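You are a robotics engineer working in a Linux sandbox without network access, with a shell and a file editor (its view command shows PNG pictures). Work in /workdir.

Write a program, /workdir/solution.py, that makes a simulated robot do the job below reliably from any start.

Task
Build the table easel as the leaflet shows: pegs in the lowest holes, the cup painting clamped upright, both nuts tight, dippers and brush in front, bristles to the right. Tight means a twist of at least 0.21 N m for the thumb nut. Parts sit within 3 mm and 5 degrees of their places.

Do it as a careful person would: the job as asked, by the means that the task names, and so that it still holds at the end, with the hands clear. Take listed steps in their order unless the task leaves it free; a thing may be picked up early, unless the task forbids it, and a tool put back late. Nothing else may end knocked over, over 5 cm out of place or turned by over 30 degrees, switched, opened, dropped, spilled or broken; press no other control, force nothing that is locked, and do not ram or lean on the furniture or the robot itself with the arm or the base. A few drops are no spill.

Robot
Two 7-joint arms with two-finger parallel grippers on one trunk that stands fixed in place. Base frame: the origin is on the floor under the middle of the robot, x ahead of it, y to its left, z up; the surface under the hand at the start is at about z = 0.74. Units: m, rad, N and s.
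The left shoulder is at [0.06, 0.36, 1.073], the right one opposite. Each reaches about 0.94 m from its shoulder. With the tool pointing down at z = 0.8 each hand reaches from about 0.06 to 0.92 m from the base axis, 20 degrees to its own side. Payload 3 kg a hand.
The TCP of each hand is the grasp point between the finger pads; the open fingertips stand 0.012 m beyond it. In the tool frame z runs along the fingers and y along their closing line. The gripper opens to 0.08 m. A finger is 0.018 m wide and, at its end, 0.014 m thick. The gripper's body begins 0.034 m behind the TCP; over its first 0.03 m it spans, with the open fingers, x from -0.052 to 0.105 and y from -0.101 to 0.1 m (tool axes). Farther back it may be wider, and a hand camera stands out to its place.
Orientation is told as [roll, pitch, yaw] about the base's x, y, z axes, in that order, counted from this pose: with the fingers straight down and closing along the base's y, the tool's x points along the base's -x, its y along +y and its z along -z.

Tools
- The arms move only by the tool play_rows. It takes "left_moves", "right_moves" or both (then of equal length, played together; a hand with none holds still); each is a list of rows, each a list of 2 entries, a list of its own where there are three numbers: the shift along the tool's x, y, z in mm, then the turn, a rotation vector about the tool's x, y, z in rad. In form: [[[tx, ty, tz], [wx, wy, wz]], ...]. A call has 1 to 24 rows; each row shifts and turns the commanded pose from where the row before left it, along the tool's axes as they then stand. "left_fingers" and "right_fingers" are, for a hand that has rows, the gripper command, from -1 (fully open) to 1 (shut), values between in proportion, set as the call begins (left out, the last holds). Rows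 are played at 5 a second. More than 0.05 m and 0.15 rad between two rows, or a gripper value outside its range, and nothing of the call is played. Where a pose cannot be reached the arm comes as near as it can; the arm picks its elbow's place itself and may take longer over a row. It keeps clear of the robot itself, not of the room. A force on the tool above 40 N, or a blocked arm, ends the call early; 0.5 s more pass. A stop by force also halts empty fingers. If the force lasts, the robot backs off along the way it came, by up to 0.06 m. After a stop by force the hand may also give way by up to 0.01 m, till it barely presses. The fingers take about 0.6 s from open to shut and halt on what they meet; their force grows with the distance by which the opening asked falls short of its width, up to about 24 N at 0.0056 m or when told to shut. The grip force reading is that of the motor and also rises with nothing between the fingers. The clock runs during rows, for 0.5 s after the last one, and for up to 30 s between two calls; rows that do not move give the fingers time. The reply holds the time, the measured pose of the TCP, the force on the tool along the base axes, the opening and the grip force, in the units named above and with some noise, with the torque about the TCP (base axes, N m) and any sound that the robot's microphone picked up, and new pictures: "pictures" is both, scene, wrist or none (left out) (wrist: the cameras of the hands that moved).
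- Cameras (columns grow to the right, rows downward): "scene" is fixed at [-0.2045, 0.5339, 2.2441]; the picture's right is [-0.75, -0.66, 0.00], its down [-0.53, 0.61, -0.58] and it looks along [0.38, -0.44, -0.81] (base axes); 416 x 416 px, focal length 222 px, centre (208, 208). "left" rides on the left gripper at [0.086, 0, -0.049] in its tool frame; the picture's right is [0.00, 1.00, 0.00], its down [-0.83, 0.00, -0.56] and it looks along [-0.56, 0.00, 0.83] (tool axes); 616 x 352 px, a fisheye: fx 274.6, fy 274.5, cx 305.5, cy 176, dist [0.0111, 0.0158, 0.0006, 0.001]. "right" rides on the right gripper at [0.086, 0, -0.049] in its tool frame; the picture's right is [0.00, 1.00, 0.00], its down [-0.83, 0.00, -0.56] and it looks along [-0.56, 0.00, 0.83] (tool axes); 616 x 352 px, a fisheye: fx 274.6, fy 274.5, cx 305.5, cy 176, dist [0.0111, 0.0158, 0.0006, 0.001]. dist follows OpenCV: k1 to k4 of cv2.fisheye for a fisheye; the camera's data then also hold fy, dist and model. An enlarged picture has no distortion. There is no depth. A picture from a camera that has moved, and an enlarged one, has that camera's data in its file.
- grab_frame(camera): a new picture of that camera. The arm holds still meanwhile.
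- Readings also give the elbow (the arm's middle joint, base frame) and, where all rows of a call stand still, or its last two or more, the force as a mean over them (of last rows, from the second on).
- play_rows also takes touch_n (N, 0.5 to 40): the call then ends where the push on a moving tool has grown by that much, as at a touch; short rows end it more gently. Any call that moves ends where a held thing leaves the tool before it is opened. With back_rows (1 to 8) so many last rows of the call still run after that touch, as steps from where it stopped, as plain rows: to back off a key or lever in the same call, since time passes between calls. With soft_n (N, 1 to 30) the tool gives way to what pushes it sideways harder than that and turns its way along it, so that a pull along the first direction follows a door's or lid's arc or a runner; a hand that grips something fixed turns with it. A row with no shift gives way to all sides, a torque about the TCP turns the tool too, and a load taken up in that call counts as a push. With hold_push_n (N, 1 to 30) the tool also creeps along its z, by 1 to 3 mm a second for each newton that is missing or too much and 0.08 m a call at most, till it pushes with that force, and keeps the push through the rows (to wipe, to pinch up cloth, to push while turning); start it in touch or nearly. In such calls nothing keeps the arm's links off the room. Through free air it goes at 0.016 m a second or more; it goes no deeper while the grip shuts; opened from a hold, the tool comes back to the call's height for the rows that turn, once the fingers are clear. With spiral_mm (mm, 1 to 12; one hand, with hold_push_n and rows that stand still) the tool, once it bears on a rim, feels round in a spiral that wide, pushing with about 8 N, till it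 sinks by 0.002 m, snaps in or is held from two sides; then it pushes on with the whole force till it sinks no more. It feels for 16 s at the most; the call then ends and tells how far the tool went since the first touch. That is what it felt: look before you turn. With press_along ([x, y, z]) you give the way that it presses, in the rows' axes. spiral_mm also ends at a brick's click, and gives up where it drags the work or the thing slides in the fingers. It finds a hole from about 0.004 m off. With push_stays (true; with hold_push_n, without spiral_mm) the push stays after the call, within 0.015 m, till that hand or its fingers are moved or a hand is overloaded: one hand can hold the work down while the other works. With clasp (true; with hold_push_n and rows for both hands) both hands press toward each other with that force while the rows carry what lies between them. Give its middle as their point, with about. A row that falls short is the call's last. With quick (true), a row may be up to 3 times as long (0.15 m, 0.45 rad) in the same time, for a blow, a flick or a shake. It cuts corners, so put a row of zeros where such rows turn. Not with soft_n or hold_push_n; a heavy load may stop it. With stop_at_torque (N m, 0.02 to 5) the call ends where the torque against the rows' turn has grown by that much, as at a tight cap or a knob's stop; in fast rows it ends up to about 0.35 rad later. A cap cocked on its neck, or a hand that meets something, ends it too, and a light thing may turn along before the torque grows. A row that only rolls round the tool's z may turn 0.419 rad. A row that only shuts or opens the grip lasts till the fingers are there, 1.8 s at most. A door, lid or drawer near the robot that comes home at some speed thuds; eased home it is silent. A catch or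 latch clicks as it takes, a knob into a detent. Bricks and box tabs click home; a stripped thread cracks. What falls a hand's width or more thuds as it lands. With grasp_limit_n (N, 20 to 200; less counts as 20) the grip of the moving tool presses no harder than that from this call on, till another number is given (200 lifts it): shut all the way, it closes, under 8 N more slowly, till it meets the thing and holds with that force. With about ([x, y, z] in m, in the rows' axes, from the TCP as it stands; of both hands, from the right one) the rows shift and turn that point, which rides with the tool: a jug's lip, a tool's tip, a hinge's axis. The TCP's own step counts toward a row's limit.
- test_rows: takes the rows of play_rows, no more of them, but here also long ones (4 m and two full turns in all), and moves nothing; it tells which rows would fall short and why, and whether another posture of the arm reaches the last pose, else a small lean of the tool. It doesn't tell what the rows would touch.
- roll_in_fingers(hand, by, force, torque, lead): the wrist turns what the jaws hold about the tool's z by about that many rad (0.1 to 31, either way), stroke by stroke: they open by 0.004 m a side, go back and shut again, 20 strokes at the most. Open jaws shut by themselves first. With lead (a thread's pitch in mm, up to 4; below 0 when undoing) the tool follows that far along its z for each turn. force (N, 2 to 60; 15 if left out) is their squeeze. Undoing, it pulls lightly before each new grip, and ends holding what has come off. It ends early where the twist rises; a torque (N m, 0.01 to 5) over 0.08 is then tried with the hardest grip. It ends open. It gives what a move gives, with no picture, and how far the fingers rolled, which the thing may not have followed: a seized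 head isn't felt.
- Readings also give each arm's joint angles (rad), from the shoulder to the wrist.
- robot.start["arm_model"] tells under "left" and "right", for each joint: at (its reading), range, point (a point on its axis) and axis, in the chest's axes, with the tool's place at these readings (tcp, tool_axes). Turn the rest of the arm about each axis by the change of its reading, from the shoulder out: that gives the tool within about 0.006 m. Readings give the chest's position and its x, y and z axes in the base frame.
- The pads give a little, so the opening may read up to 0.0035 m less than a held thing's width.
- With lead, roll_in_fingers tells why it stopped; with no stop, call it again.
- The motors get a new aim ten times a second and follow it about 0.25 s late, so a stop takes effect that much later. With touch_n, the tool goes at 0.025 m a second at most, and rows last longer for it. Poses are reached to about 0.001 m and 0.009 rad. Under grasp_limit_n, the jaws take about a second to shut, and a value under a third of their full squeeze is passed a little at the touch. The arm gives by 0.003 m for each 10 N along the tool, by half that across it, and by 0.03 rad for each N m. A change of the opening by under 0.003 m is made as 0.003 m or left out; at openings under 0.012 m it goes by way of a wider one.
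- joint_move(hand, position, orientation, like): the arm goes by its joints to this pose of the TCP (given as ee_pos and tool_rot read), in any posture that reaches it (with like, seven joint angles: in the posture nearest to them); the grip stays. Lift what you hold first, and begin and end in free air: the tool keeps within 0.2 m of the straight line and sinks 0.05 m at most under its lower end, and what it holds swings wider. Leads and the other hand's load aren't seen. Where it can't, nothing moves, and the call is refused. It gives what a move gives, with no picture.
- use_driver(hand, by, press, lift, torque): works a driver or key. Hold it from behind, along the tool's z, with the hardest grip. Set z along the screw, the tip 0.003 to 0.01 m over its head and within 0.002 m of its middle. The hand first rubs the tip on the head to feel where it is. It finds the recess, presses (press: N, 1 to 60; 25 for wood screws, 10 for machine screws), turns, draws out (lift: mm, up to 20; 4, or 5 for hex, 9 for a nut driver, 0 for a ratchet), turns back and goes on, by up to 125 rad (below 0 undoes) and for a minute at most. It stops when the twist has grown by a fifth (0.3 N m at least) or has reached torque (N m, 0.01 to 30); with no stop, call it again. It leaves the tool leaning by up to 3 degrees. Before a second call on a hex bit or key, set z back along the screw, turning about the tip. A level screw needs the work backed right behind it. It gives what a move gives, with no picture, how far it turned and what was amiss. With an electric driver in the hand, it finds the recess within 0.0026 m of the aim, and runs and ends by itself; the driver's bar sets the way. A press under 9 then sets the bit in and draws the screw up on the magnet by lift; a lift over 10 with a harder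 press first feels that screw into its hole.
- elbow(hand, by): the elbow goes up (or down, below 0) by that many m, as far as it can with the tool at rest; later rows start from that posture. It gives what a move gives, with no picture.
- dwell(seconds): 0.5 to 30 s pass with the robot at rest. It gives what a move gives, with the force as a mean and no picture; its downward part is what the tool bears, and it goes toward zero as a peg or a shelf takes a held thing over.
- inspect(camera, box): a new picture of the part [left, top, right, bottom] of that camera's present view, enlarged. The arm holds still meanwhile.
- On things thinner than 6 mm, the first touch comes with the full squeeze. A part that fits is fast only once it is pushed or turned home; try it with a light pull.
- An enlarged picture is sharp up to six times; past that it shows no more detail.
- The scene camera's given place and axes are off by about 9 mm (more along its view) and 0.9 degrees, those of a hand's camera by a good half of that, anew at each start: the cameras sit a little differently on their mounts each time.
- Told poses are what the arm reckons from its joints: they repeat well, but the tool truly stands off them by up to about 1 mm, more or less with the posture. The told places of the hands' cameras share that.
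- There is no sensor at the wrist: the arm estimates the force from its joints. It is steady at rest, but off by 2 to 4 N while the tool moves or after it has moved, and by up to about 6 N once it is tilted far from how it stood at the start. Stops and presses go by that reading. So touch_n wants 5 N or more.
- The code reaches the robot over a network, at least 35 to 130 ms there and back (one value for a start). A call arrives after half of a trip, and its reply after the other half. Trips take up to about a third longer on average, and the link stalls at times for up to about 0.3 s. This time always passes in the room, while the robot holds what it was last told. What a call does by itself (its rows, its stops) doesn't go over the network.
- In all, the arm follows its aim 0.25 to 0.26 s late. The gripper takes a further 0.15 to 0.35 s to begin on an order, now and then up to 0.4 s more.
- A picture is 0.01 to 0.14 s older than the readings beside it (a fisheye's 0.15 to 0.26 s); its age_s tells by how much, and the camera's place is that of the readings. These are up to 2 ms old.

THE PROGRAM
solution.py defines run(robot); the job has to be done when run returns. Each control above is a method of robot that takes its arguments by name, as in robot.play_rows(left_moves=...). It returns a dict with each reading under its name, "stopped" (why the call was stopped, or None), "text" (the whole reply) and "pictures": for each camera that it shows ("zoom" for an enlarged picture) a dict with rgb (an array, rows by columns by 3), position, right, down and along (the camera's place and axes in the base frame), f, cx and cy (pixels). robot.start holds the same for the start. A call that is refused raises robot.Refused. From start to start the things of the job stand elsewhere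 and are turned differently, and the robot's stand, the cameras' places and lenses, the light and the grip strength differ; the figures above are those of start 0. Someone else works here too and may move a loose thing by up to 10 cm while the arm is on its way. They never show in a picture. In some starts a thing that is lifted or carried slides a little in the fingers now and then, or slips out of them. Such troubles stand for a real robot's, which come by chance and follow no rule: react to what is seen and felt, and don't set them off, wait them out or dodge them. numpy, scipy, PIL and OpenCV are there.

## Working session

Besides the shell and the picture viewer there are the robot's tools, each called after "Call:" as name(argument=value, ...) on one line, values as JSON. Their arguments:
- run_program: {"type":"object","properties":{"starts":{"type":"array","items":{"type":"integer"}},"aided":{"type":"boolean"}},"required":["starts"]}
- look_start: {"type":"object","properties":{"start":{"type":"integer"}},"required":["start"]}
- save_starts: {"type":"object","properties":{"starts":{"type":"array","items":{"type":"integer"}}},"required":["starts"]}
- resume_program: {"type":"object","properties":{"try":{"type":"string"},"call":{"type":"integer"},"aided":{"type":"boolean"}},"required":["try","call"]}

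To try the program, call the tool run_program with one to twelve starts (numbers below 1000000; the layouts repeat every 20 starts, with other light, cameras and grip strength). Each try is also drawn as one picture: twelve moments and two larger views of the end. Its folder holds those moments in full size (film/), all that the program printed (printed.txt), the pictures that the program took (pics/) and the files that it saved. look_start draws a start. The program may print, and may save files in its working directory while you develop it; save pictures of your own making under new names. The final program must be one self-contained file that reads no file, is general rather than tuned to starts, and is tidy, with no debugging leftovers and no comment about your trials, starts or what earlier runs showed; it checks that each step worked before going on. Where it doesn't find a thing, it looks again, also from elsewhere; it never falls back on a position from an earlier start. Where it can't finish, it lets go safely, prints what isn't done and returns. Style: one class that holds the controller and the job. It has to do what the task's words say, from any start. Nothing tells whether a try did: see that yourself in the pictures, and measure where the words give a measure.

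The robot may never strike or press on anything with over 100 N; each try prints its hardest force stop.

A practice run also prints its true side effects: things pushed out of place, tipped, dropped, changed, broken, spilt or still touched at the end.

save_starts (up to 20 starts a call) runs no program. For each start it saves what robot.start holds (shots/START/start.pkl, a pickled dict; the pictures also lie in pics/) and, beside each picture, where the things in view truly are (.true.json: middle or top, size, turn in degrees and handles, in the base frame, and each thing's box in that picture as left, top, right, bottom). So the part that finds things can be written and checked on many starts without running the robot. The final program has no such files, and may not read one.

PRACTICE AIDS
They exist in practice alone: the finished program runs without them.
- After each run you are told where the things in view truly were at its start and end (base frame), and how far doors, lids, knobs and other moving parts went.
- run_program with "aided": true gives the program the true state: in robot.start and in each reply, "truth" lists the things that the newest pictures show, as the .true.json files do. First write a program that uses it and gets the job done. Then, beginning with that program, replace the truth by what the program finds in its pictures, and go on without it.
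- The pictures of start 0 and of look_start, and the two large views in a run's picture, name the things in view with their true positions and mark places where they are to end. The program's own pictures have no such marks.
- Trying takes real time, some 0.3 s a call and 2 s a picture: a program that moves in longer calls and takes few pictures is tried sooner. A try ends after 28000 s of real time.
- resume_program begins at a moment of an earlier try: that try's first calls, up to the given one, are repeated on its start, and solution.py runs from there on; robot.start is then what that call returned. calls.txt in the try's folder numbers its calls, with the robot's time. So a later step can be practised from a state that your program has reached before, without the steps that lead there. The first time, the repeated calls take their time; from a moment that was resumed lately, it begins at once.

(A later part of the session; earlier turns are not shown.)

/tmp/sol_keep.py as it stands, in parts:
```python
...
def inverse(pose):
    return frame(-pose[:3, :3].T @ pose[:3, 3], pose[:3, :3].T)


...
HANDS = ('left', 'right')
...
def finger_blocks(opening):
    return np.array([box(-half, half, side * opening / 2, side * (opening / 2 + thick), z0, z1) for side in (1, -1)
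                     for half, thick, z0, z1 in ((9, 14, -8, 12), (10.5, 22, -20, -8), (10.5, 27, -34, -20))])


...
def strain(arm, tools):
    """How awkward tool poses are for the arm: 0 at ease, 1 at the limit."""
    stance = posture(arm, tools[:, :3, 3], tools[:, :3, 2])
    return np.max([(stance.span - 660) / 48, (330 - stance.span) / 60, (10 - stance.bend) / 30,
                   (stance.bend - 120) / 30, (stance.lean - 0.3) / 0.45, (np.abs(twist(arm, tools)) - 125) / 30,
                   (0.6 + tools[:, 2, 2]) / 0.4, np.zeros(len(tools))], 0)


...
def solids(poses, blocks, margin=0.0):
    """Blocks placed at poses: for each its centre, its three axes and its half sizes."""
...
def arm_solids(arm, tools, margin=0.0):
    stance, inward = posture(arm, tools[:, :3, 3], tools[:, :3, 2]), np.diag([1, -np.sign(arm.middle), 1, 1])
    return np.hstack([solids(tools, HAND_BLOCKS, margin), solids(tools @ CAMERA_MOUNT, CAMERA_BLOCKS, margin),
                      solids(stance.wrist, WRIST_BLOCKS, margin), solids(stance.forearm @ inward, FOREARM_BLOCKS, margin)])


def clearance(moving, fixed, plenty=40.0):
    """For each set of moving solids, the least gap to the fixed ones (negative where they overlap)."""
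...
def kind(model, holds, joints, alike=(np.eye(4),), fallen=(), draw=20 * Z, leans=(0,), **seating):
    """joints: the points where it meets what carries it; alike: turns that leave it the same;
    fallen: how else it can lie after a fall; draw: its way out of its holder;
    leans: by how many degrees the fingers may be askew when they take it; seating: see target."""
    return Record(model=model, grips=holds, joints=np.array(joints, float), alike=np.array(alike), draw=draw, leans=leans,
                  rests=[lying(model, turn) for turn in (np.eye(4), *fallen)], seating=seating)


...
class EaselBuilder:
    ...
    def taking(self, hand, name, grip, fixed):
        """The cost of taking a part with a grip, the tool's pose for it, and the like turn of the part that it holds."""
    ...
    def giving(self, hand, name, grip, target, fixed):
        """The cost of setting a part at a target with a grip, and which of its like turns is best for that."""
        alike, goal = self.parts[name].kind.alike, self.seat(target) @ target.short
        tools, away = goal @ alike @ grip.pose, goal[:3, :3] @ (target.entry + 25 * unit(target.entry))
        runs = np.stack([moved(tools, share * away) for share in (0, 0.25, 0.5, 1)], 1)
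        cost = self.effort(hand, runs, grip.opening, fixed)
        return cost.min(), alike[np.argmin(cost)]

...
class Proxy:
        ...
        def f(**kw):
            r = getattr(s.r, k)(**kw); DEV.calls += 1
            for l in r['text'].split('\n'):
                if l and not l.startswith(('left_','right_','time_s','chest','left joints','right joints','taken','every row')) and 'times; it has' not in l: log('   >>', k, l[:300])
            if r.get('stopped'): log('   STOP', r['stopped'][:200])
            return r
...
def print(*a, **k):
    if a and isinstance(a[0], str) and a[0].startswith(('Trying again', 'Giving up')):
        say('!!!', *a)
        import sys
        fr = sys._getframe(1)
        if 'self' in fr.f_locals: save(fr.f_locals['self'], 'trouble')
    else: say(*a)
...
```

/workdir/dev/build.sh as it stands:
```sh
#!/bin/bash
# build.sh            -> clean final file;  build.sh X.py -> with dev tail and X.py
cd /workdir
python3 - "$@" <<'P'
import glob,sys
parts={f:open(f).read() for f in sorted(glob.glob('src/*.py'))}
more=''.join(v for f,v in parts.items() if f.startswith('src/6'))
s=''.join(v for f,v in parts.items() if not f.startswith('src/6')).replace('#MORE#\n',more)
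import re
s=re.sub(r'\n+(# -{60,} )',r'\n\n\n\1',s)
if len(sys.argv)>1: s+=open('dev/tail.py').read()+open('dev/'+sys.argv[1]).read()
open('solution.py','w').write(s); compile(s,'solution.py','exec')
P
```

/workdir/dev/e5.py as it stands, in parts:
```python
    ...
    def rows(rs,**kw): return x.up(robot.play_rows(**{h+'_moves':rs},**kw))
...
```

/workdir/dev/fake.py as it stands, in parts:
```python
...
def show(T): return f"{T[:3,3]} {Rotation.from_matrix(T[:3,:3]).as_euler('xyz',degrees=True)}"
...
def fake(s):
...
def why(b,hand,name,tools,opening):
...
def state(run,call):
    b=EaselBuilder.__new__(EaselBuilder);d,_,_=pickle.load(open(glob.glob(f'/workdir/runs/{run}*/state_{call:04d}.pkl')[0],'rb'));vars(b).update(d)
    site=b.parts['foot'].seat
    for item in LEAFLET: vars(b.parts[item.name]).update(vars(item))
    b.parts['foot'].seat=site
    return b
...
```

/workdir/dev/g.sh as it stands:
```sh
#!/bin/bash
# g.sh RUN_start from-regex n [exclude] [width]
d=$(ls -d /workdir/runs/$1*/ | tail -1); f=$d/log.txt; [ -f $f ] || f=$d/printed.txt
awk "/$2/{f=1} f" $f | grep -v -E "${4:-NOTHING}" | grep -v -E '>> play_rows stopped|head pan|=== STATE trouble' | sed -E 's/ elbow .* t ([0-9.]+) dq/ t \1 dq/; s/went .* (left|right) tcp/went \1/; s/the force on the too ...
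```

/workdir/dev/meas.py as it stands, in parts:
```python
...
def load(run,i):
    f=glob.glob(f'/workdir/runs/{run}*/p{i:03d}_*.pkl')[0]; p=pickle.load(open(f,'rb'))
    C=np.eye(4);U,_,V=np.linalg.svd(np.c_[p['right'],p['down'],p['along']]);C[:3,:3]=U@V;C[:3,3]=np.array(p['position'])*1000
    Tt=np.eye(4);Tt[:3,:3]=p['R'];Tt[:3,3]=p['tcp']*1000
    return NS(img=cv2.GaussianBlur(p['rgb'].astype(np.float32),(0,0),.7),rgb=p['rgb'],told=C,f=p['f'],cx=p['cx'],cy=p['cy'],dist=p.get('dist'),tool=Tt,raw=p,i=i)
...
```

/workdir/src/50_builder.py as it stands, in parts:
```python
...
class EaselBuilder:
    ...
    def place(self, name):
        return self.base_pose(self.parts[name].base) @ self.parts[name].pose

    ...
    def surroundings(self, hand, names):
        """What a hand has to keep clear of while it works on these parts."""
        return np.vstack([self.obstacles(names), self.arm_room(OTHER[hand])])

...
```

```bash
cd /workdir; cat >> dev/fake.py <<'E'
def states(run): return sorted(int(f[-8:-4]) for f in glob.glob(f'/workdir/runs/{run}*/state_*.pkl'))
def explain(b,n,most=4):
    part=b.parts[n];print(n,show(b.place(n)),'x',b.place(n)[:3,0],'z',b.place(n)[:3,2],'tray',(inverse(b.tray)@b.place(n))[:3,3])
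    for hand in HANDS:
        fixed=b.surroundings(hand,[n]);arm=b.arms[hand];rows=[]
        for g in part.kind.grips:
            tools=b.place(n)@part.kind.alike@g.pose
            s=strain(arm,tools);r=np.minimum(clearance(arm_solids(arm,tools),fixed,14),5*clearance(solids(tools,finger_blocks(g.opening)),fixed,3))
            bad=np.maximum(s-1,0)*30+np.maximum(2-r,0);i=np.argmin(bad)
            rows.append((bad[i],g,tools[i]))
        rows.sort(key=lambda r:r[0])
        for bad,g,t in rows[:most]:
            c=b.taking(hand,n,g,fixed)[0];m=b.giving(hand,n,g,part,fixed)[0]
            print(f'  {hand} w{g.width} o{g.opening} d{g.depth} dir',t[:3,2],f'take {c:.0f} give {m:.0f}',why(b,hand,n,t[None],g.opening))
E
cat > /tmp/t3.py <<'E'
import warnings;warnings.simplefilter('ignore')
exec(open('/workdir/dev/fake.py').read())
for s,c,n in [(144,153,'right peg'),(154,139,'right peg'),(145,134,'right peg'),(152,174,'left peg'),(143,147,'right peg'),(146,118,'left upright'),(147,103,'left upright'),(148,140,'left upright'),(158,113,'left upright'),(141,106,'left upright'),(155,459,'left nut'),(155,538,'left dipper')]:
    print('==',s);b=state(f'046_start{s}',c);explain(b,n,2)
E
python3 /tmp/t3.py
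```

```text
== 144
right peg [ 732.24 -180.36  759.  ] [ 0.    0.   10.56] x [0.98 0.18 0.  ] z [0. 0. 1.] tray [-138.74   73.34    7.  ]
  left w14 o26 d9.3 dir [ 0.4  -0.17 -0.9 ] take inf give 12 strain 0.81 [(-17.5, 'body1', 'foot'), (-6.0, 'fing', 'left nut'), (-5.5, 'fing', 'tray'), (2.8, 'body2', 'foot')]
  left w14 o20 d9.3 dir [ 0.4  -0.17 -0.9 ] take inf give 12 strain 0.81 [(-17.5, 'body1', 'foot'), (-6.0, 'fing', 'left nut'), (-4.8, 'fing', 'tray'), (2.8, 'body2', 'foot')]
  right w14 o26 d9.3 dir [ 0.4  -0.17 -0.9 ] take inf give 11 strain 0.08 [(-17.5, 'body1', 'foot'), (-6.0, 'fing', 'left nut'), (-5.5, 'fing', 'tray'), (2.8, 'body2', 'foot')]
  right w14 o20 d9.3 dir [ 0.4  -0.17 -0.9 ] take inf give 11 strain 0.08 [(-17.5, 'body1', 'foot'), (-6.0, 'fing', 'left nut'), (-4.8, 'fing', 'tray'), (2.8, 'body2', 'foot')]
== 154
right peg [721.45 -59.12 759.  ] [ 0.    0.   18.44] x [0.95 0.32 0.  ] z [0. 0. 1.] tray [-176.01  138.1     7.  ]
  left w14 o20 d9.3 dir [ 0.26  0.34 -0.9 ] take inf give 12 strain 0.68 [(-4.8, 'fing', 'tray'), (-4.3, 'fing', 'right nut'), (-3.1, 'fing', 'foot'), (-1.1, 'body1', 'left nut')]
  left w14 o20 d9.3 dir [ 0.26  0.34 -0.9 ] take inf give 8 strain 0.66 [(-4.8, 'fing', 'tray'), (-3.4, 'fing', 'foot'), (-2.5, 'fing', 'right nut'), (-0.4, 'body1', 'left nut')]
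  right w14 o20 d9.3 dir [ 0.26  0.34 -0.9 ] take inf give 11 strain 0.11 [(-4.8, 'fing', 'tray'), (-4.3, 'fing', 'right nut'), (-3.1, 'fing', 'foot'), (-1.1, 'body1', 'left nut')]
  right w14 o20 d9.3 dir [ 0.26  0.34 -0.9 ] take inf give 8 strain 0.12 [(-4.8, 'fing', 'tray'), (-3.4, 'fing', 'foot'), (-2.5, 'fing', 'right nut'), (-0.4, 'body1', 'left nut')]
== 145
right peg [747.99 -69.13 759.  ] [  0.     0.   -11.82] x [ 0.98 -0.2   0.  ] z [0. 0. 1.] tray [-133.64  116.21    7.  ]
  left w14 o20 d9.3 dir [ 0.27 -0.46 -0.85] take inf give 12 strain 0.00 [(-29.8, 'body1', 'foot'), (-25.7, 'body1', 'right upright'), (-25.7, 'body2', 'right upright'), (-11.3, 'wrist1', 'right upright')]
  left w14 o20 d9.3 dir [ 0.32 -0.39 -0.86] take inf give 7 strain 0.02 [(-23.8, 'body1', 'right upright'), (-23.6, 'body1', 'foot'), (-23.0, 'body2', 'right upright'), (-8.5, 'fing', 'left nut')]
  right w14 o20 d9.3 dir [ 0.27 -0.46 -0.85] take inf give 11 strain 0.52 [(-29.8, 'body1', 'foot'), (-25.7, 'body1', 'right upright'), (-25.7, 'body2', 'right upright'), (-9.0, 'bump', 'right upright')]
  right w14 o20 d9.3 dir [ 0.32 -0.39 -0.86] take inf give 7 strain 0.44 [(-23.8, 'body1', 'right upright'), (-23.6, 'body1', 'foot'), (-23.0, 'body2', 'right upright'), (-8.5, 'fing', 'left nut')]
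== 152
left peg [678.43  34.85 770.04] [ -4.8  -16.67  15.41] x [0.92 0.25 0.29] z [-0.3   0.    0.95] tray [-211.76  237.32   18.04]
  left w14 o20 d9.3 dir [ 0.59  0.17 -0.79] take inf give 11 strain 0.42 [(-12.6, 'fing', 'foot'), (-12.5, 'fing', 'foot'), (-2.6, 'fing', 'foot'), (-1.3, 'fing', 'foot')]
  left w14 o26 d9.3 dir [ 0.59  0.17 -0.79] take inf give 11 strain 0.42 [(-12.6, 'fing', 'foot'), (-12.5, 'fing', 'foot'), (-0.1, 'body1', 'foot'), (0.3, 'fing', 'foot')]
  right w14 o20 d9.3 dir [ 0.59  0.17 -0.79] take inf give 11 strain 0.77 [(-12.6, 'fing', 'foot'), (-12.5, 'fing', 'foot'), (-2.6, 'fing', 'foot'), (-1.3, 'fing', 'foot')]
  right w14 o26 d9.3 dir [ 0.59  0.17 -0.79] take inf give 11 strain 0.77 [(-12.6, 'fing', 'foot'), (-12.5, 'fing', 'foot'), (-0.1, 'body1', 'foot'), (0.3, 'fing', 'foot')]
== 143
right peg [723.97 -68.88 773.48] [-0.24 -1.54 30.4 ] x [0.86 0.51 0.03] z [-0.03 -0.01  1.  ] tray [-169.87  220.09   21.48]
  left w14 o26 d6 dir [ 0.33  0.19 -0.92] take inf give inf strain 0.28 [(-8.0, 'fing', 'foot'), (-6.3, 'fing', 'foot'), (-0.1, 'fing', 'foot'), (0.0, 'fing', 'foot')]
  left w14 o26 d9.3 dir [ 0.33  0.19 -0.92] take inf give 11 strain 0.26 [(-8.0, 'fing', 'foot'), (-6.2, 'fing', 'foot'), (2.9, 'fing', 'foot')]
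  right w14 o26 d6 dir [ 0.33  0.19 -0.92] take inf give inf strain 0.10 [(-8.0, 'fing', 'foot'), (-6.3, 'fing', 'foot'), (-0.1, 'fing', 'foot'), (0.0, 'fing', 'foot')]
  right w14 o26 d9.3 dir [ 0.33  0.19 -0.92] take inf give 11 strain 0.10 [(-8.0, 'fing', 'foot'), (-6.2, 'fing', 'foot'), (2.9, 'fing', 'foot')]
== 146
left upright [638.91 207.33 760.  ] [134.27 -90.     0.  ] x [0. 0. 1.] z [ 0.7  -0.72  0.  ] tray [-258.25  525.17    8.  ]
  left w24 o38 d11 dir [-0.35  0.36 -0.87] take inf give inf strain 2.73 [(-40.6, 'disc', 'right upright'), (2.6, 'fing', 'tray'), (2.6, 'fing', 'tray')]
  left w24 o30 d11 dir [-0.35  0.36 -0.87] take inf give inf strain 2.73 [(-40.6, 'disc', 'right upright'), (2.6, 'fing', 'tray'), (2.6, 'fing', 'tray')]
  right w24 o38 d11 dir [-0.35  0.36 -0.87] take inf give inf strain 2.55 [(-34.3, 'wrist2', 'right upright'), (2.6, 'fing', 'tray'), (2.6, 'fing', 'tray')]
  right w24 o30 d11 dir [-0.35  0.36 -0.87] take inf give inf strain 2.55 [(-34.3, 'wrist2', 'right upright'), (2.6, 'fing', 'tray'), (2.6, 'fing', 'tray')]
== 147
left upright [763.95 161.1  760.  ] [176.74 -90.     0.  ] x [-0.  0.  1.] z [ 1.   -0.06  0.  ] tray [-130.81  450.5     8.  ]
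  left w24 o38 d11 dir [-0.5   0.03 -0.87] take inf give inf strain 5.99 [(-140.9, 'wrist1', 'room'), (-86.2, 'blackbox', 'room'), (-85.2, 'link7', 'room'), (-75.5, 'body2', 'room')]
  left w24 o30 d11 dir [-0.5   0.03 -0.87] take inf give inf strain 5.99 [(-140.9, 'wrist1', 'room'), (-86.2, 'blackbox', 'room'), (-85.2, 'link7', 'room'), (-75.5, 'body2', 'room')]
  right w16 o22 d7 dir [-0.45  0.89 -0.  ] take inf give inf strain 8.32 [(-112.5, 'disc', 'room'), (-91.1, 'bump', 'room'), (-83.0, 'body1', 'room'), (-83.0, 'body2', 'room')]
  right w16 o30 d7 dir [-0.45  0.89 -0.  ] take inf give inf strain 8.32 [(-112.5, 'disc', 'room'), (-91.1, 'bump', 'room'), (-83.0, 'body1', 'room'), (-83.0, 'body2', 'room')]
== 148
left upright [684.49 319.77 764.  ] [90.    0.    7.94] x [0.99 0.14 0.  ] z [ 0.14 -0.99  0.  ] tray [-202.7  574.    12. ]
  left w16 o22 d7 dir [-0.07  0.5  -0.87] take inf give inf strain 0.25 [(-17.4, 'wrist1', 'right upright'), (-6.4, 'fing', 'foot'), (-0.7, 'fing', 'foot')]
  left w16 o22 d7 dir [-0.08  0.57 -0.82] take inf give 6 strain 0.37 [(-32.3, 'wrist1', 'right upright'), (-6.3, 'fing', 'foot'), (0.1, 'fing', 'foot'), (2.7, 'fing', 'tray')]
  right w16 o22 d7 dir [-0.07  0.5  -0.87] take inf give inf strain 1.18 [(-12.9, 'wrist1', 'right upright'), (-6.4, 'fing', 'foot'), (-0.7, 'fing', 'foot')]
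  right w16 o22 d7 dir [-0.08  0.57 -0.82] take inf give inf strain 1.19 [(-35.9, 'wrist1', 'right upright'), (-6.3, 'fing', 'foot'), (0.1, 'fing', 'foot'), (2.7, 'fing', 'tray')]
== 158
left upright [828.2  426.38 760.  ] [ 88.31 -90.     0.  ] x [0. 0. 1.] z [-0.03 -1.    0.  ] tray [-50.84 687.77   8.  ]
  left w24 o38 d11 dir [ 0.01  0.5  -0.87] take inf give inf strain 1.14 [(-9.4, 'fing', 'rail'), (2.6, 'fing', 'tray'), (2.6, 'fing', 'tray'), (4.1, 'body2', 'room')]
  left w24 o30 d11 dir [ 0.01  0.5  -0.87] take inf give inf strain 1.14 [(-9.4, 'fing', 'rail'), (2.6, 'fing', 'tray'), (2.6, 'fing', 'tray'), (4.1, 'body2', 'room')]
  right w24 o38 d11 dir [ 0.01  0.5  -0.87] take inf give inf strain 3.66 [(-9.4, 'fing', 'rail'), (2.6, 'fing', 'tray'), (2.6, 'fing', 'tray'), (4.1, 'body2', 'room')]
  right w24 o30 d11 dir [ 0.01  0.5  -0.87] take inf give inf strain 3.66 [(-9.4, 'fing', 'rail'), (2.6, 'fing', 'tray'), (2.6, 'fing', 'tray'), (4.1, 'body2', 'room')]
== 141
left upright [975.66 342.43 748.  ] [ 86.6 -90.    0. ] x [0. 0. 1.] z [-0.06 -1.    0.  ] tray [ 53.82 670.42  -4.  ]
  left w16 o22 d7 dir [ 0.89  0.45 -0.  ] take inf give inf strain 4.51 [(-125.1, 'disc', 'room'), (-99.0, 'bump', 'tray'), (-95.6, 'forearm', 'room'), (-95.0, 'body1', 'room')]
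  left w16 o22 d7 dir [ 0.85  0.52 -0.  ] take inf give inf strain 4.78 [(-123.9, 'disc', 'room'), (-99.0, 'bump', 'tray'), (-96.6, 'forearm', 'room'), (-95.0, 'body1', 'room')]
  right w16 o22 d7 dir [ 0.85  0.52 -0.  ] take inf give inf strain 5.54 [(-120.7, 'disc', 'room'), (-107.1, 'forearm', 'tray'), (-99.1, 'forearm', 'room'), (-99.0, 'bump', 'tray')]
  right w16 o22 d7 dir [ 0.89  0.45 -0.  ] take inf give inf strain 5.54 [(-120.7, 'disc', 'room'), (-103.6, 'forearm', 'tray'), (-99.1, 'forearm', 'room'), (-99.0, 'bump', 'tray')]
== 155
left nut [ 633.98 -172.34  757.66] [45.    0.   77.81] x [0.21 0.98 0.  ] z [ 0.69 -0.15  0.71] tray [-240.15   75.16    5.66]
  left w28 o40 d7 dir [ 0. -0. -1.] take inf give 1 strain 0.99 [(-3.0, 'fing', 'tray'), (-2.3, 'fing', 'brush')]
  left w28 o34 d7 dir [ 0. -0. -1.] take inf give 1 strain 0.99 [(-3.0, 'fing', 'tray'), (-1.8, 'fing', 'brush')]
  right w28 o40 d7 dir [ 0. -0. -1.] take inf give 0 strain 0.00 [(-3.0, 'fing', 'tray'), (-2.3, 'fing', 'brush')]
  right w28 o34 d7 dir [ 0. -0. -1.] take inf give 0 strain 0.00 [(-3.0, 'fing', 'tray'), (-1.8, 'fing', 'brush')]
== 155
left dipper [ 547.5  -111.57  758.  ] [90.    0.   87.21] x [0.05 1.   0.  ] z [ 1.   -0.05  0.  ] tray [-329.64  131.42    6.  ]
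  left w36 o46 d5 dir [-0.71  0.03 -0.71] take inf give 11 strain 2.04 [(-13.9, 'body1', 'foot'), (-12.0, 'wrist2', 'clamp'), (-7.3, 'body2', 'foot'), (-6.9, 'wrist1', 'clamp')]
  left w36 o42 d5 dir [-0.71  0.03 -0.71] take inf give 11 strain 2.04 [(-13.9, 'body1', 'foot'), (-12.0, 'wrist2', 'clamp'), (-7.3, 'body2', 'foot'), (-6.9, 'wrist1', 'clamp')]
  right w36 o46 d5 dir [-0.71  0.03 -0.71] take inf give 13 strain 0.00 [(-13.9, 'body1', 'foot'), (-7.3, 'body2', 'foot'), (-2.1, 'blackbox', 'brush'), (-1.8, 'body2', 'right dipper')]
  right w36 o42 d5 dir [-0.71  0.03 -0.71] take inf give 13 strain 0.00 [(-13.9, 'body1', 'foot'), (-7.3, 'body2', 'foot'), (-2.1, 'blackbox', 'brush'), (-1.8, 'body2', 'right dipper')]
```

View /workdir/runs/046_start155/film.png

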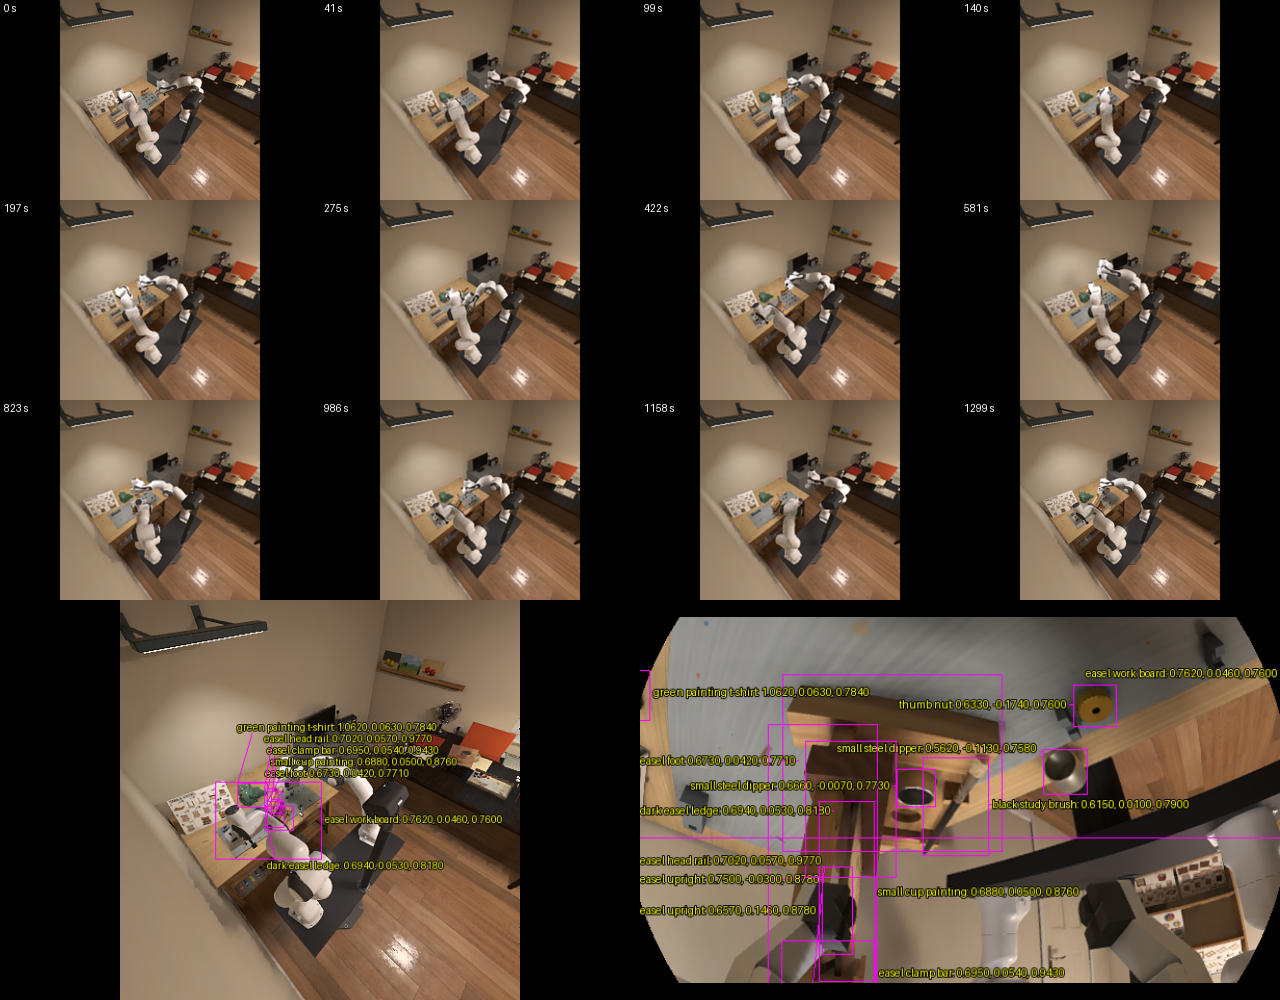

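```bash
cd /workdir; dev/g.sh 046_start155 'SEEK left nut' 22 'went'; echo; dev/g.sh 046_start157 'SEEK left upr' 90 'went|fingers'; cat dev/v.py
```

```text
[448] SEEK left nut [ 638.38 -172.64 851.87] [ 0.12 0.53 14.99]
[450] fingers right 80.0 80.0 0.1 F [ 0.4 1.5 -2.8]
[451] detect [0.46 0.42 0.34 0.3 0.29 0.26]
[451] detect [0.82 0.45 0.44 0.43 0.35 0.33]
[451] fit v90 NUT share 0.45 score 0.43 n 129 change [ 1.93 4.44 1.83 3.74 1.36 -0.59]
[451] fit v90 NUT share 0.46 score 0.42 n 129 change [-0.74 -1.09 1.91 -9.68 2.66 -0.99]
[451] found left nut [ 631.61 -173.64 763.91] [47.28 1.34 75.7 ]
[453] fit v91 NUT share 0.82 score 0.79 n 127 change [ 0.71 -6.78 2.22 -2.37 -0.59 0. ]
[453] obs left nut [ 634.41 -172.56 758.36] [45.62 1.17 75.53]
[456] fit v92 NUT share 0.67 score 0.66 n 118 change [ 1.55 2.42 3.32 -0.33 -0.24 -0. ]
[456] obs left nut [ 633.95 -171.91 758.48] [45.5 1.12 75.48]
[459] fit v93 NUT share 0.60 score 0.56 n 102 change [-1.67 1.04 6.83 -0.11 0.05 4.1 ]
[459] obs left nut [ 634.01 -172.46 759.23] [45.51 -1.17 77.8 ]
[459] sought left nut loose [ 633.98 -172.34 757.66] [45. 0. 77.81]
[459] !!! Trying again: no hand can bring the left nut to its seat.
[459] SEEK left nut [ 633.98 -172.34 757.66] [45. 0. 77.81]
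[462] detect [0.44 0.36 0.32 0.31 0.29 0.29]
[462] detect [0.77 0.53 0.51 0.49 0.33 0.29]
[462] fit v94 NUT share 0.44 score 0.40 n 78 change [ 1.15 -2.91 5.67 10.96 4.76 -1.87]
[462] fit v94 NUT share 0.39 score 0.37 n 127 change [-2.16 0.54 -6.65 2.15 -0.8 0.38]
[462] found left nut [ 636.2 -172.92 762.53] [38.39 2.58 75.98]
[464] fit v95 NUT share 0.87 score 0.81 n 110 change [-5.36 2.17 -3.71 7.84 -0.64 0. ]

[103] SEEK left upright [823.96 252.29 815.63] [-0.31 4.29 2.98]
[107] detect [0.15 0.15 0.14 0.13 0.13 0.09]
[107] detect [0.37 0.35 0.34 0.34 0.33 0.32]
[107] fit v29 UPRIGHT share 0.37 score 0.23 n 460 change [-3.8 5.36 0.3 1.35 0.66 -0.09]
[107] fit v29 UPRIGHT share 0.56 score 0.37 n 442 change [-5.37 2.14 5.58 0.61 1.61 -0.38]
[107] detect [0.34 0.32 0.2 0.19 0.19 0.18]
[107] fit v29 UPRIGHT share 0.37 score 0.28 n 476 change [ 4.69 -6.1 -2.23 -3.61 -2.71 0.36]
[107] fit v29 UPRIGHT share 0.28 score 0.20 n 344 change [ 0.14 5.92 4.4 2.48 -0.59 -8.2 ]
[107] detect [0.38 0.34 0.34 0.32 0.31 0.31]
[107] detect [0.37 0.36 0.36 0.36 0.36 0.35]
[107] fit v29 UPRIGHT share 0.37 score 0.23 n 458 change [-1.02 2.71 0.35 0.7 0.01 0.03]
[107] fit v29 UPRIGHT share 0.37 score 0.22 n 463 change [-0.9 2.92 -0.18 1.05 0.37 0.23]
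[107] detect [0.46 0.43 0.42 0.41 0.41 0.4 ]
[107] fit v29 UPRIGHT share 0.46 score 0.33 n 382 change [-5.87 -7.29 7.72 -3.23 0.26 -0.86]
[107] fit v29 UPRIGHT share 0.47 score 0.38 n 381 change [-5.82 -7.94 5.85 -2.97 0.38 -0.69]
[107] detect [0.17 0.15 0.12 0.11 0.1 0.09]
[107] detect [0.43 0.38 0.36 0.32 0.32 0.25]
[107] fit v29 UPRIGHT share 0.45 score 0.30 n 524 change [-8.59 -5.54 -0.35 -4.09 6.17 0.31]
[107] fit v29 UPRIGHT share 0.37 score 0.23 n 452 change [-3.2 4.94 1.96 0.88 0.11 -0.28]
[107] detect [0.39 0.33 0.32 0.29 0.27 0.22]
[107] fit v29 UPRIGHT share 0.43 score 0.30 n 472 change [ 3.02 -3.03 1.03 -0.52 -0.53 -0.11]
[107] fit v29 UPRIGHT share 0.33 score 0.27 n 456 change [ 3.7 -6.36 -6.53 -1.99 -1.25 -1.53]
[109] detect [0.22 0.17 0.17 0.16 0.16 0.11]
[109] detect [0.38 0.35 0.33 0.33 0.33 0.26]
[109] fit v30 UPRIGHT share 0.57 score 0.41 n 503 change [-1.89 -0.46 6.72 -0.21 0.93 0.05]
[109] fit v30 UPRIGHT share 0.56 score 0.41 n 508 change [-3.91 1.04 1.32 0.71 2.85 -0.52]
[109] detect [0.55 0.5 0.46 0.43 0.41 0.26]
[109] fit v30 UPRIGHT share 0.49 score 0.40 n 370 change [-1.17 7.37 9.5 3.97 -0.05 7.46]
[109] fit v30 UPRIGHT share 0.50 score 0.41 n 381 change [ 1.54 -10.4 -7.33 -4.57 -0.69 -0.01]
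[109] detect [0.47 0.42 0.4 0.39 0.39 0.35]
[109] detect [0.41 0.39 0.38 0.38 0.37 0.36]
[109] fit v30 UPRIGHT share 0.50 score 0.30 n 527 change [-7.86 1.81 0.38 0.71 3.06 0.21]
[109] fit v30 UPRIGHT share 0.48 score 0.31 n 527 change [-5.72 1.39 -0.13 0.56 2.32 0.05]
[109] detect [0.55 0.54 0.54 0.5 0.49 0.49]
[109] fit v30 UPRIGHT share 0.44 score 0.24 n 408 change [ 0.07 -14.9 -5.8 -6.76 -0.05 0.04]
[109] fit v30 UPRIGHT share 0.55 score 0.37 n 381 change [ -0.1 -45.44 -0.74 -24.24 0.02 0.03]
[109] detect [0.28 0.24 0.2 0.19 0.17 0.13]
[109] detect [0.33 0.32 0.27 0.27 0.24 0.13]
[109] fit v30 UPRIGHT share 0.51 score 0.36 n 508 change [-18.14 3.68 -4.71 1.04 5.21 0.07]
[109] fit v30 UPRIGHT share 0.51 score 0.41 n 521 change [-4.93 -3.23 8.63 -0.66 1.14 0.08]
[109] detect [0.55 0.42 0.29 0.29 0.25 0.25]
[109] fit v30 UPRIGHT share 0.50 score 0.37 n 408 change [-0.06 4.1 -5.43 2.11 0.01 0.02]
[109] fit v30 UPRIGHT share 0.34 score 0.31 n 493 change [-3.51 31.96 9.77 8.56 2.53 -6.78]
[111] detect [0.2 0.18 0.17 0.16 0.16 0.15]
[111] detect [0.41 0.37 0.36 0.35 0.25 0.12]
[111] fit v31 UPRIGHT share 0.51 score 0.32 n 532 change [-5.14 2.59 5.21 0.93 1.89 -0.17]
[111] fit v31 UPRIGHT share 0.54 score 0.40 n 532 change [-3.26 1.65 2.82 0.69 1.36 -0.18]
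[111] detect [0.46 0.34 0.31 0.28 0.26 0.19]
[111] fit v31 UPRIGHT share 0.40 score 0.30 n 531 change [-1.43 -3. 6.83 -2.08 1.02 -0.87]
[111] fit v31 UPRIGHT share 0.37 score 0.27 n 531 change [-0.01 -0.32 4.91 -0.89 0.43 -1.05]
[111] detect [0.23 0.23 0.22 0.2 0.19 0.19]
[111] detect [0.41 0.41 0.4 0.4 0.39 0.37]
[111] fit v31 UPRIGHT share 0.51 score 0.32 n 532 change [-0.57 0.27 9.49 0.07 0.16 -0.1 ]
[111] fit v31 UPRIGHT share 0.49 score 0.30 n 532 change [-6.13 3.01 3.51 1.12 2.29 -0.1 ]
[111] detect [0.5 0.48 0.48 0.43 0.42 0.4 ]
[111] fit v31 UPRIGHT share 0.44 score 0.36 n 470 change [-3.16 12.59 11.51 3.05 0.75 0.52]
[111] fit v31 UPRIGHT share 0.45 score 0.27 n 399 change [ 0.39 1.84 -3.86 -0.26 0.09 -0.21]
[111] detect [0.18 0.17 0.16 0.15 0.14 0.13]
[111] detect [0.38 0.3 0.29 0.29 0.24 0.2 ]
[111] fit v31 UPRIGHT share 0.36 score 0.25 n 531 change [-3.53 2.95 2.75 4.5 4.78 3.31]
[111] fit v31 UPRIGHT share 0.35 score 0.20 n 524 change [-2.62 1.67 5.53 0.37 0.56 -0.58]
[111] detect [0.43 0.28 0.25 0.22]
[111] fit v31 UPRIGHT share 0.43 score 0.27 n 410 change [ 2.41 2.13 -3.28 1.78 -0.61 -9.18]
[111] fit v31 UPRIGHT share 0.34 score 0.20 n 519 change [ 0.59 1.1 -4.95 0.18 -0.12 -0.3 ]
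[111] found left upright NOT
[114] detect [0.17 0.17 0.16 0.14 0.12 0.08]
[114] detect [0.4 0.36 0.34 0.3 0.27 0.16]
[114] fit v32 UPRIGHT share 0.53 score 0.32 n 401 change [-2.39 -0.91 -1.9 0.08 -0.13 0.14]
[114] fit v32 UPRIGHT share 0.36 score 0.22 n 504 change [ 0.31 1.35 -3.21 0.06 -0.61 -0.08]
[114] detect [0.37 0.32 0.32 0.31 0.28 0.23]
[114] fit v32 UPRIGHT share 0.42 score 0.29 n 450 change [-2.65 -3.53 -1.41 -0.81 0.68 0.82]
[114] fit v32 UPRIGHT share 0.53 score 0.41 n 382 change [-5.03 -7.04 -0.26 -2.13 1.5 1.1 ]
[114] detect [0.29 0.26 0.23 0.23 0.22 0.22]
[114] detect [0.41 0.4 0.37 0.37 0.35 0.34]
[114] fit v32 UPRIGHT share 0.51 score 0.31 n 434 change [ 0.36 0.13 1.36 0.13 -0.32 0.09]
[114] fit v32 UPRIGHT share 0.53 score 0.32 n 400 change [-1.59 -0.56 -1.96 0.13 -0.29 -0.04]
[114] detect [0.43 0.41 0.38 0.38 0.37 0.37]
[114] fit v32 UPRIGHT share 0.45 score 0.45 n 285 change [ 2.51 17.5 4.91 4.54 -0.41 8.36]
[114] fit v32 UPRIGHT share 0.55 score 0.33 n 298 change [-0.03 49.8 6.37 24.47 0. 0.01]
[114] detect [0.63 0.18 0.15 0.15 0.13 0.08]
[114] detect [0.36 0.27 0.27 0.26 0.25 0.22]
[114] fit v32 UPRIGHT share 0.34 score 0.26 n 519 change [ 1.44 1.3 0.56 2.42 -2.38 -2.55]
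[114] fit v32 UPRIGHT share 0.38 score 0.27 n 507 change [ 2.15 -2.34 2.42 -1.02 -1.06 0.65]
[114] detect [0.38 0.35 0.33 0.29 0.28 0.11]
[114] fit v32 UPRIGHT share 0.39 score 0.31 n 345 change [-2.09 3.53 -4.59 -0.03 0.04 1.34]
[114] fit v32 UPRIGHT share 0.41 score 0.32 n 413 change [ -6.59 -11.61 -2.38 -2.22 1.39 2.72]
[116] detect [0.17 0.14 0.14 0.09 0.08 0.08]
[116] detect [0.32 0.24 0.22 0.18 0.17 0.16]
[116] fit v33 UPRIGHT share 0.29 score 0.21 n 523 change [-5.25 -0.26 3.48 -0.08 2.84 0.19]
[116] fit v33 UPRIGHT share 0.29 score 0.28 n 470 change [13.4 -4.09 -8.65 -1.78 -5.54 4.29]
"""python3 dev/v.py RUN 'idx list' cols cell [nofit|crop|name]  -> /tmp/a.png with the fits drawn"""
import sys
exec(open('/workdir/dev/off.py').read())
def lv(run,i):
    d=pickle.load(open(glob.glob(f'/workdir/runs/{run}*/v{i:03d}.pkl')[0],'rb'));v=Record(**d)
    v.image=d['image'].astype(np.float32)/255;v.rgb=(v.image**2*255);return v
def drawv(v,fits,k=2,crop=False):
    im=cv2.resize(np.ascontiguousarray((v.image[...,::-1]**1.5*255).astype(np.uint8)),None,fx=k,fy=k,interpolation=cv2.INTER_CUBIC);A=[]
    for f in fits:
        u,n,_,_=outline(globals()[f['name']],f['pose'],v,f.get('cover',()))
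        if not len(u): continue
        s,o=edge_profile(v,u,n,5);s=widened(s,o,.8)[0][:,10];A.append(u)
        for a,b in zip(u,s): cv2.circle(im,tuple(np.round((a+.5)*k-.5).astype(int)),1,(0,255,0) if b>.4 else (0,0,255),-1)
    if crop and A:
        A=np.vstack(A)*k;lo=np.maximum(A.min(0)-40,0).astype(int);hi=(A.max(0)+40).astype(int);im=im[lo[1]:hi[1],lo[0]:hi[0]]
    return np.ascontiguousarray(im)
if __name__=='__main__' and len(sys.argv)>2:
    a=sys.argv;idx=list(eval(a[2]));mode=a[5] if len(a)>5 else ''
    ims=[]
    for i in idx:
        v=lv(a[1],i);F=[] if mode=='nofit' else v.fits
        if len(F)>6: F=[f for f in F if f['score']>.55]
        ims.append(drawv(v,F,2,mode=='crop'))
    sheet(ims,int(a[3]) if len(a)>3 else 3,int(a[4]) if len(a)>4 else 616,labels=[f'v{i}' for i in idx])
```

```bash
cd /workdir; python3 dev/v.py 046_start155 '[90,91,92,93,94,95]' 3 400 nofit; cp /tmp/a.png /tmp/b.png; grep -E 'found|sought|SEEK|TAKE|!!!|obs ' runs/046_start157/log.txt | sed -n '/SEEK left upr/,$p' | cut -c1-150 | head -50;  python3 dev/v.py 046_start157 '[29,30,31,32]' 2 616 nofit
```

```text
[103] SEEK left upright [823.96 252.29 815.63] [-0.31  4.29  2.98]
[111] found left upright NOT
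[116] found left upright NOT
[120] found left upright NOT
[124] found left upright NOT
[128] found left upright NOT
[134] found left upright NOT
[137] found left upright NOT
[141] found left upright [ 649.61 -335.65  770.25] [-0.27  1.11 -0.51]
[144]    obs left upright [ 649.61 -335.65  770.25] [-0.27  1.11 -0.51]
[146]    obs left upright [ 649.61 -335.65  770.25] [-0.27  1.11 -0.51]
[148]    obs left upright [ 649.61 -335.65  770.25] [-0.27  1.11 -0.51]
[148]    sought left upright loose [ 649.61 -335.65  770.25] [-0.27  1.11 -0.51]
[148] TAKE left upright right 2.0 [ 653.48 -334.73  970.21] [ -0.33 -33.89  -0.32] opening 40
[152]    obs left upright [ 649.61 -335.65  770.25] [-0.27  1.11 -0.51]
[152] !!! Trying again: the left upright is not where it was.
[152] SEEK left upright [ 649.61 -335.65  770.25] [-0.27  1.11 -0.51]
[158] found left upright NOT
[160] found left upright NOT
[167] found left upright NOT
[169] found left upright NOT
[174] found left upright NOT
[180] found left upright NOT
[184] found left upright NOT
[188] found left upright [483.61 385.85 791.75] [91.01 -8.19  0.04]
[191]    obs left upright [483.61 385.85 791.75] [91.01 -8.19  0.04]
[193]    obs left upright [483.61 385.85 791.75] [91.01 -8.19  0.04]
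[195]    obs left upright [483.61 385.85 791.75] [91.01 -8.19  0.04]
[195]    sought left upright loose [483.61 385.85 791.75] [91.01 -8.19  0.04]
[195] TAKE left upright left 22.6 [483.6  195.44 792.87] [ 12.89  50.3  -79.97] opening 30
[198]    obs left upright [483.61 385.85 791.75] [ -91.01    8.19 -179.96]
[198] !!! Trying again: the left upright is not where it was.
[198] SEEK left upright [483.61 385.85 791.75] [ -91.01    8.19 -179.96]
[202] found left upright NOT
[206] found left upright NOT
[210] found left upright NOT
[214] found left upright NOT
[218] found left upright NOT
[220] found left upright NOT
[224] found left upright NOT
[229] found left upright NOT
[234] found left upright NOT
[236] found left upright NOT
[240] found left upright NOT
[240] !!! Trying again: the left upright was not found.
[240] SEEK left upright [483.61 385.85 791.75] [ -91.01    8.19 -179.96]
[242] found left upright [449.23 396.1  746.12] [  0.89  19.03 179.76]
[244]    obs left upright [449.23 396.1  746.12] [  0.89  19.03 179.76]
[246]    obs left upright [451.28 398.49 739.82] [   0.41   19.69 -179.97]
[248]    obs left upright [451.28 398.49 739.82] [   0.41   19.69 -179.97]
```

View /tmp/b.png

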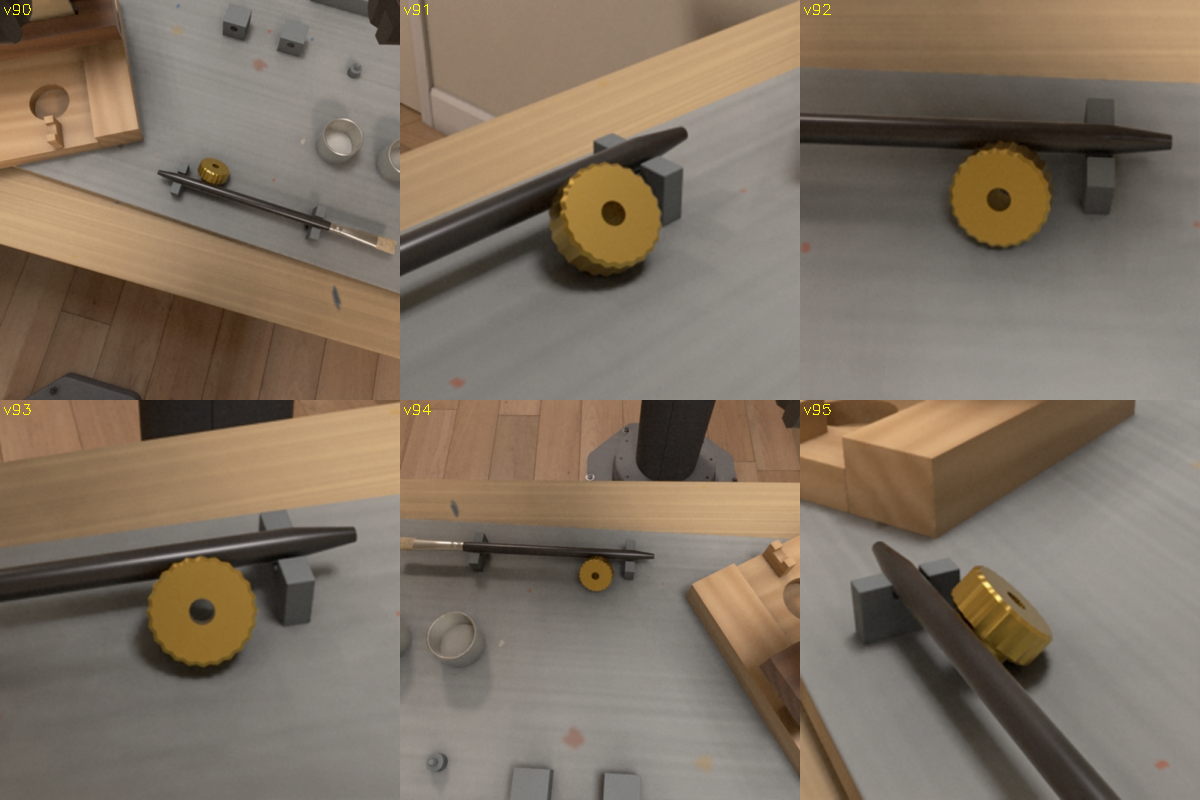

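View /tmp/a.png

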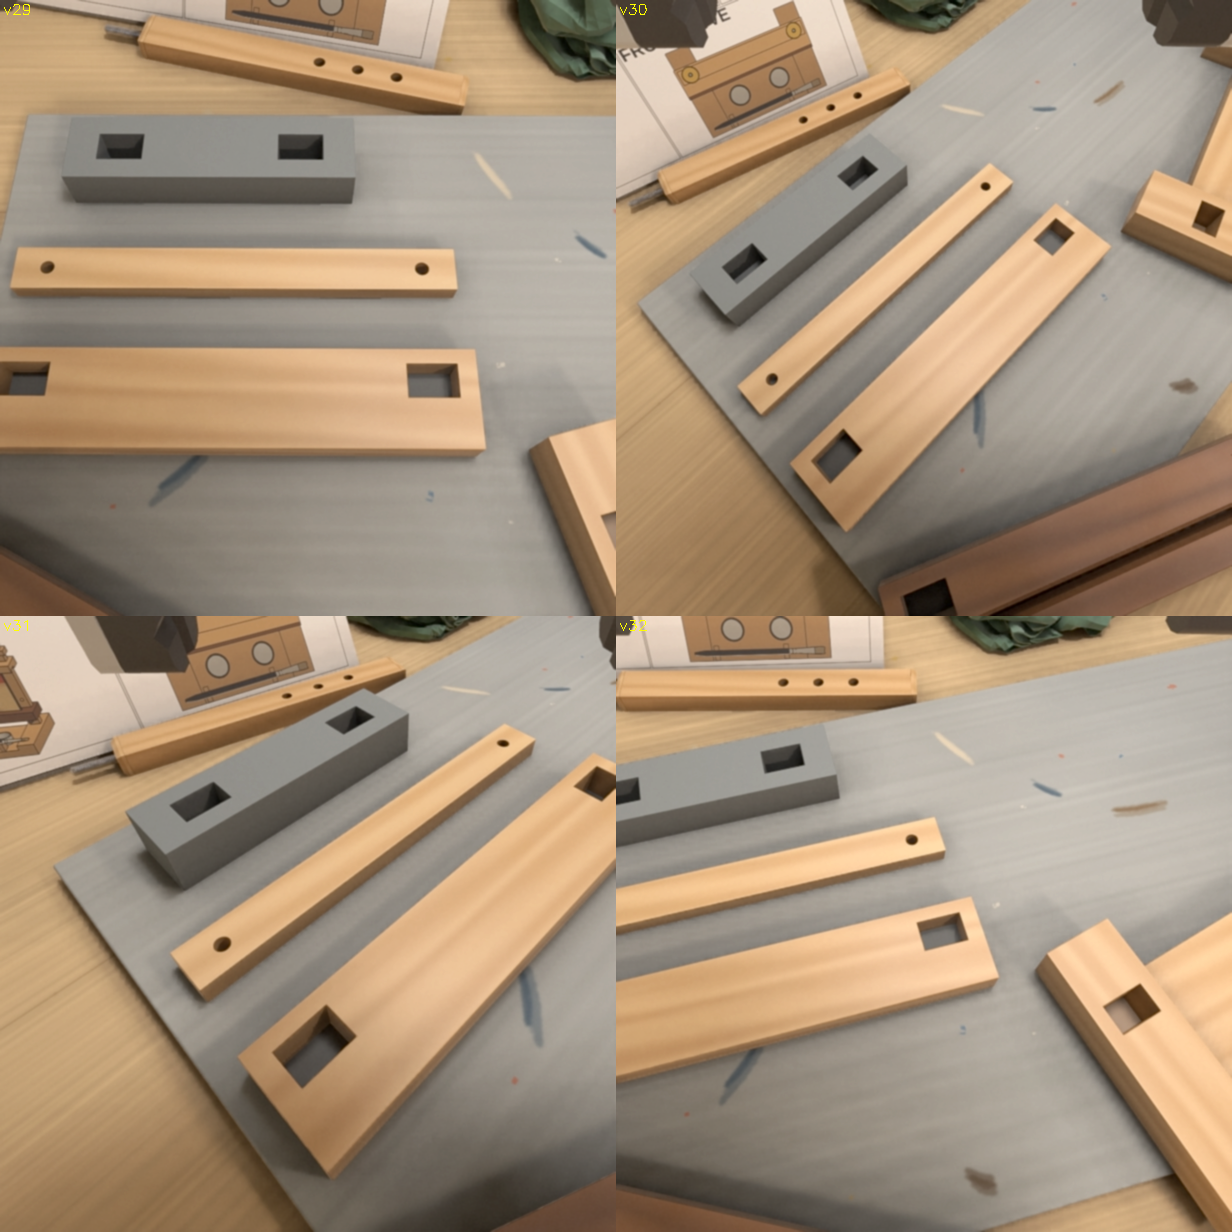

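```bash
cd /workdir; python3 - <<'E'
import cv2,numpy as np
a=[cv2.imread(f'shots/{s}/pics/000_{h}.png') for s in (0,7) for h in ('left','right')]
cv2.imwrite('/tmp/a.png',np.vstack([np.hstack(a[:2]),np.hstack(a[2:])]))
s=cv2.imread('shots/0/pics/000_scene.png')[130:300,50:260];cv2.imwrite('/tmp/b.png',cv2.resize(s,None,fx=5,fy=5,interpolation=cv2.INTER_CUBIC))
import json
for h in ('scene','left'):
  for t in json.load(open(f'shots/0/pics/000_{h}.true.json'))['things']:
    if not any(k in t['name'] for k in ('upright','peg','washer','nut','dipper','ledge','clamp','rail','brush','foot')): print(h,t)
E
```

```text
scene {'name': 'small cup painting', 'centre': [0.886, -0.195, 0.817], 'size': [0.18, 0.004, 0.13], 'yaw': -90.0, 'tilt': 0, 'foot_top_z': [0.752, 0.882], 'box': [155, 172, 173, 194]}
left {'name': 'small cup painting', 'centre': [0.886, -0.195, 0.817], 'size': [0.18, 0.004, 0.13], 'yaw': -90.0, 'tilt': 0, 'foot_top_z': [0.752, 0.882], 'box': [60, 239, 147, 300]}
```

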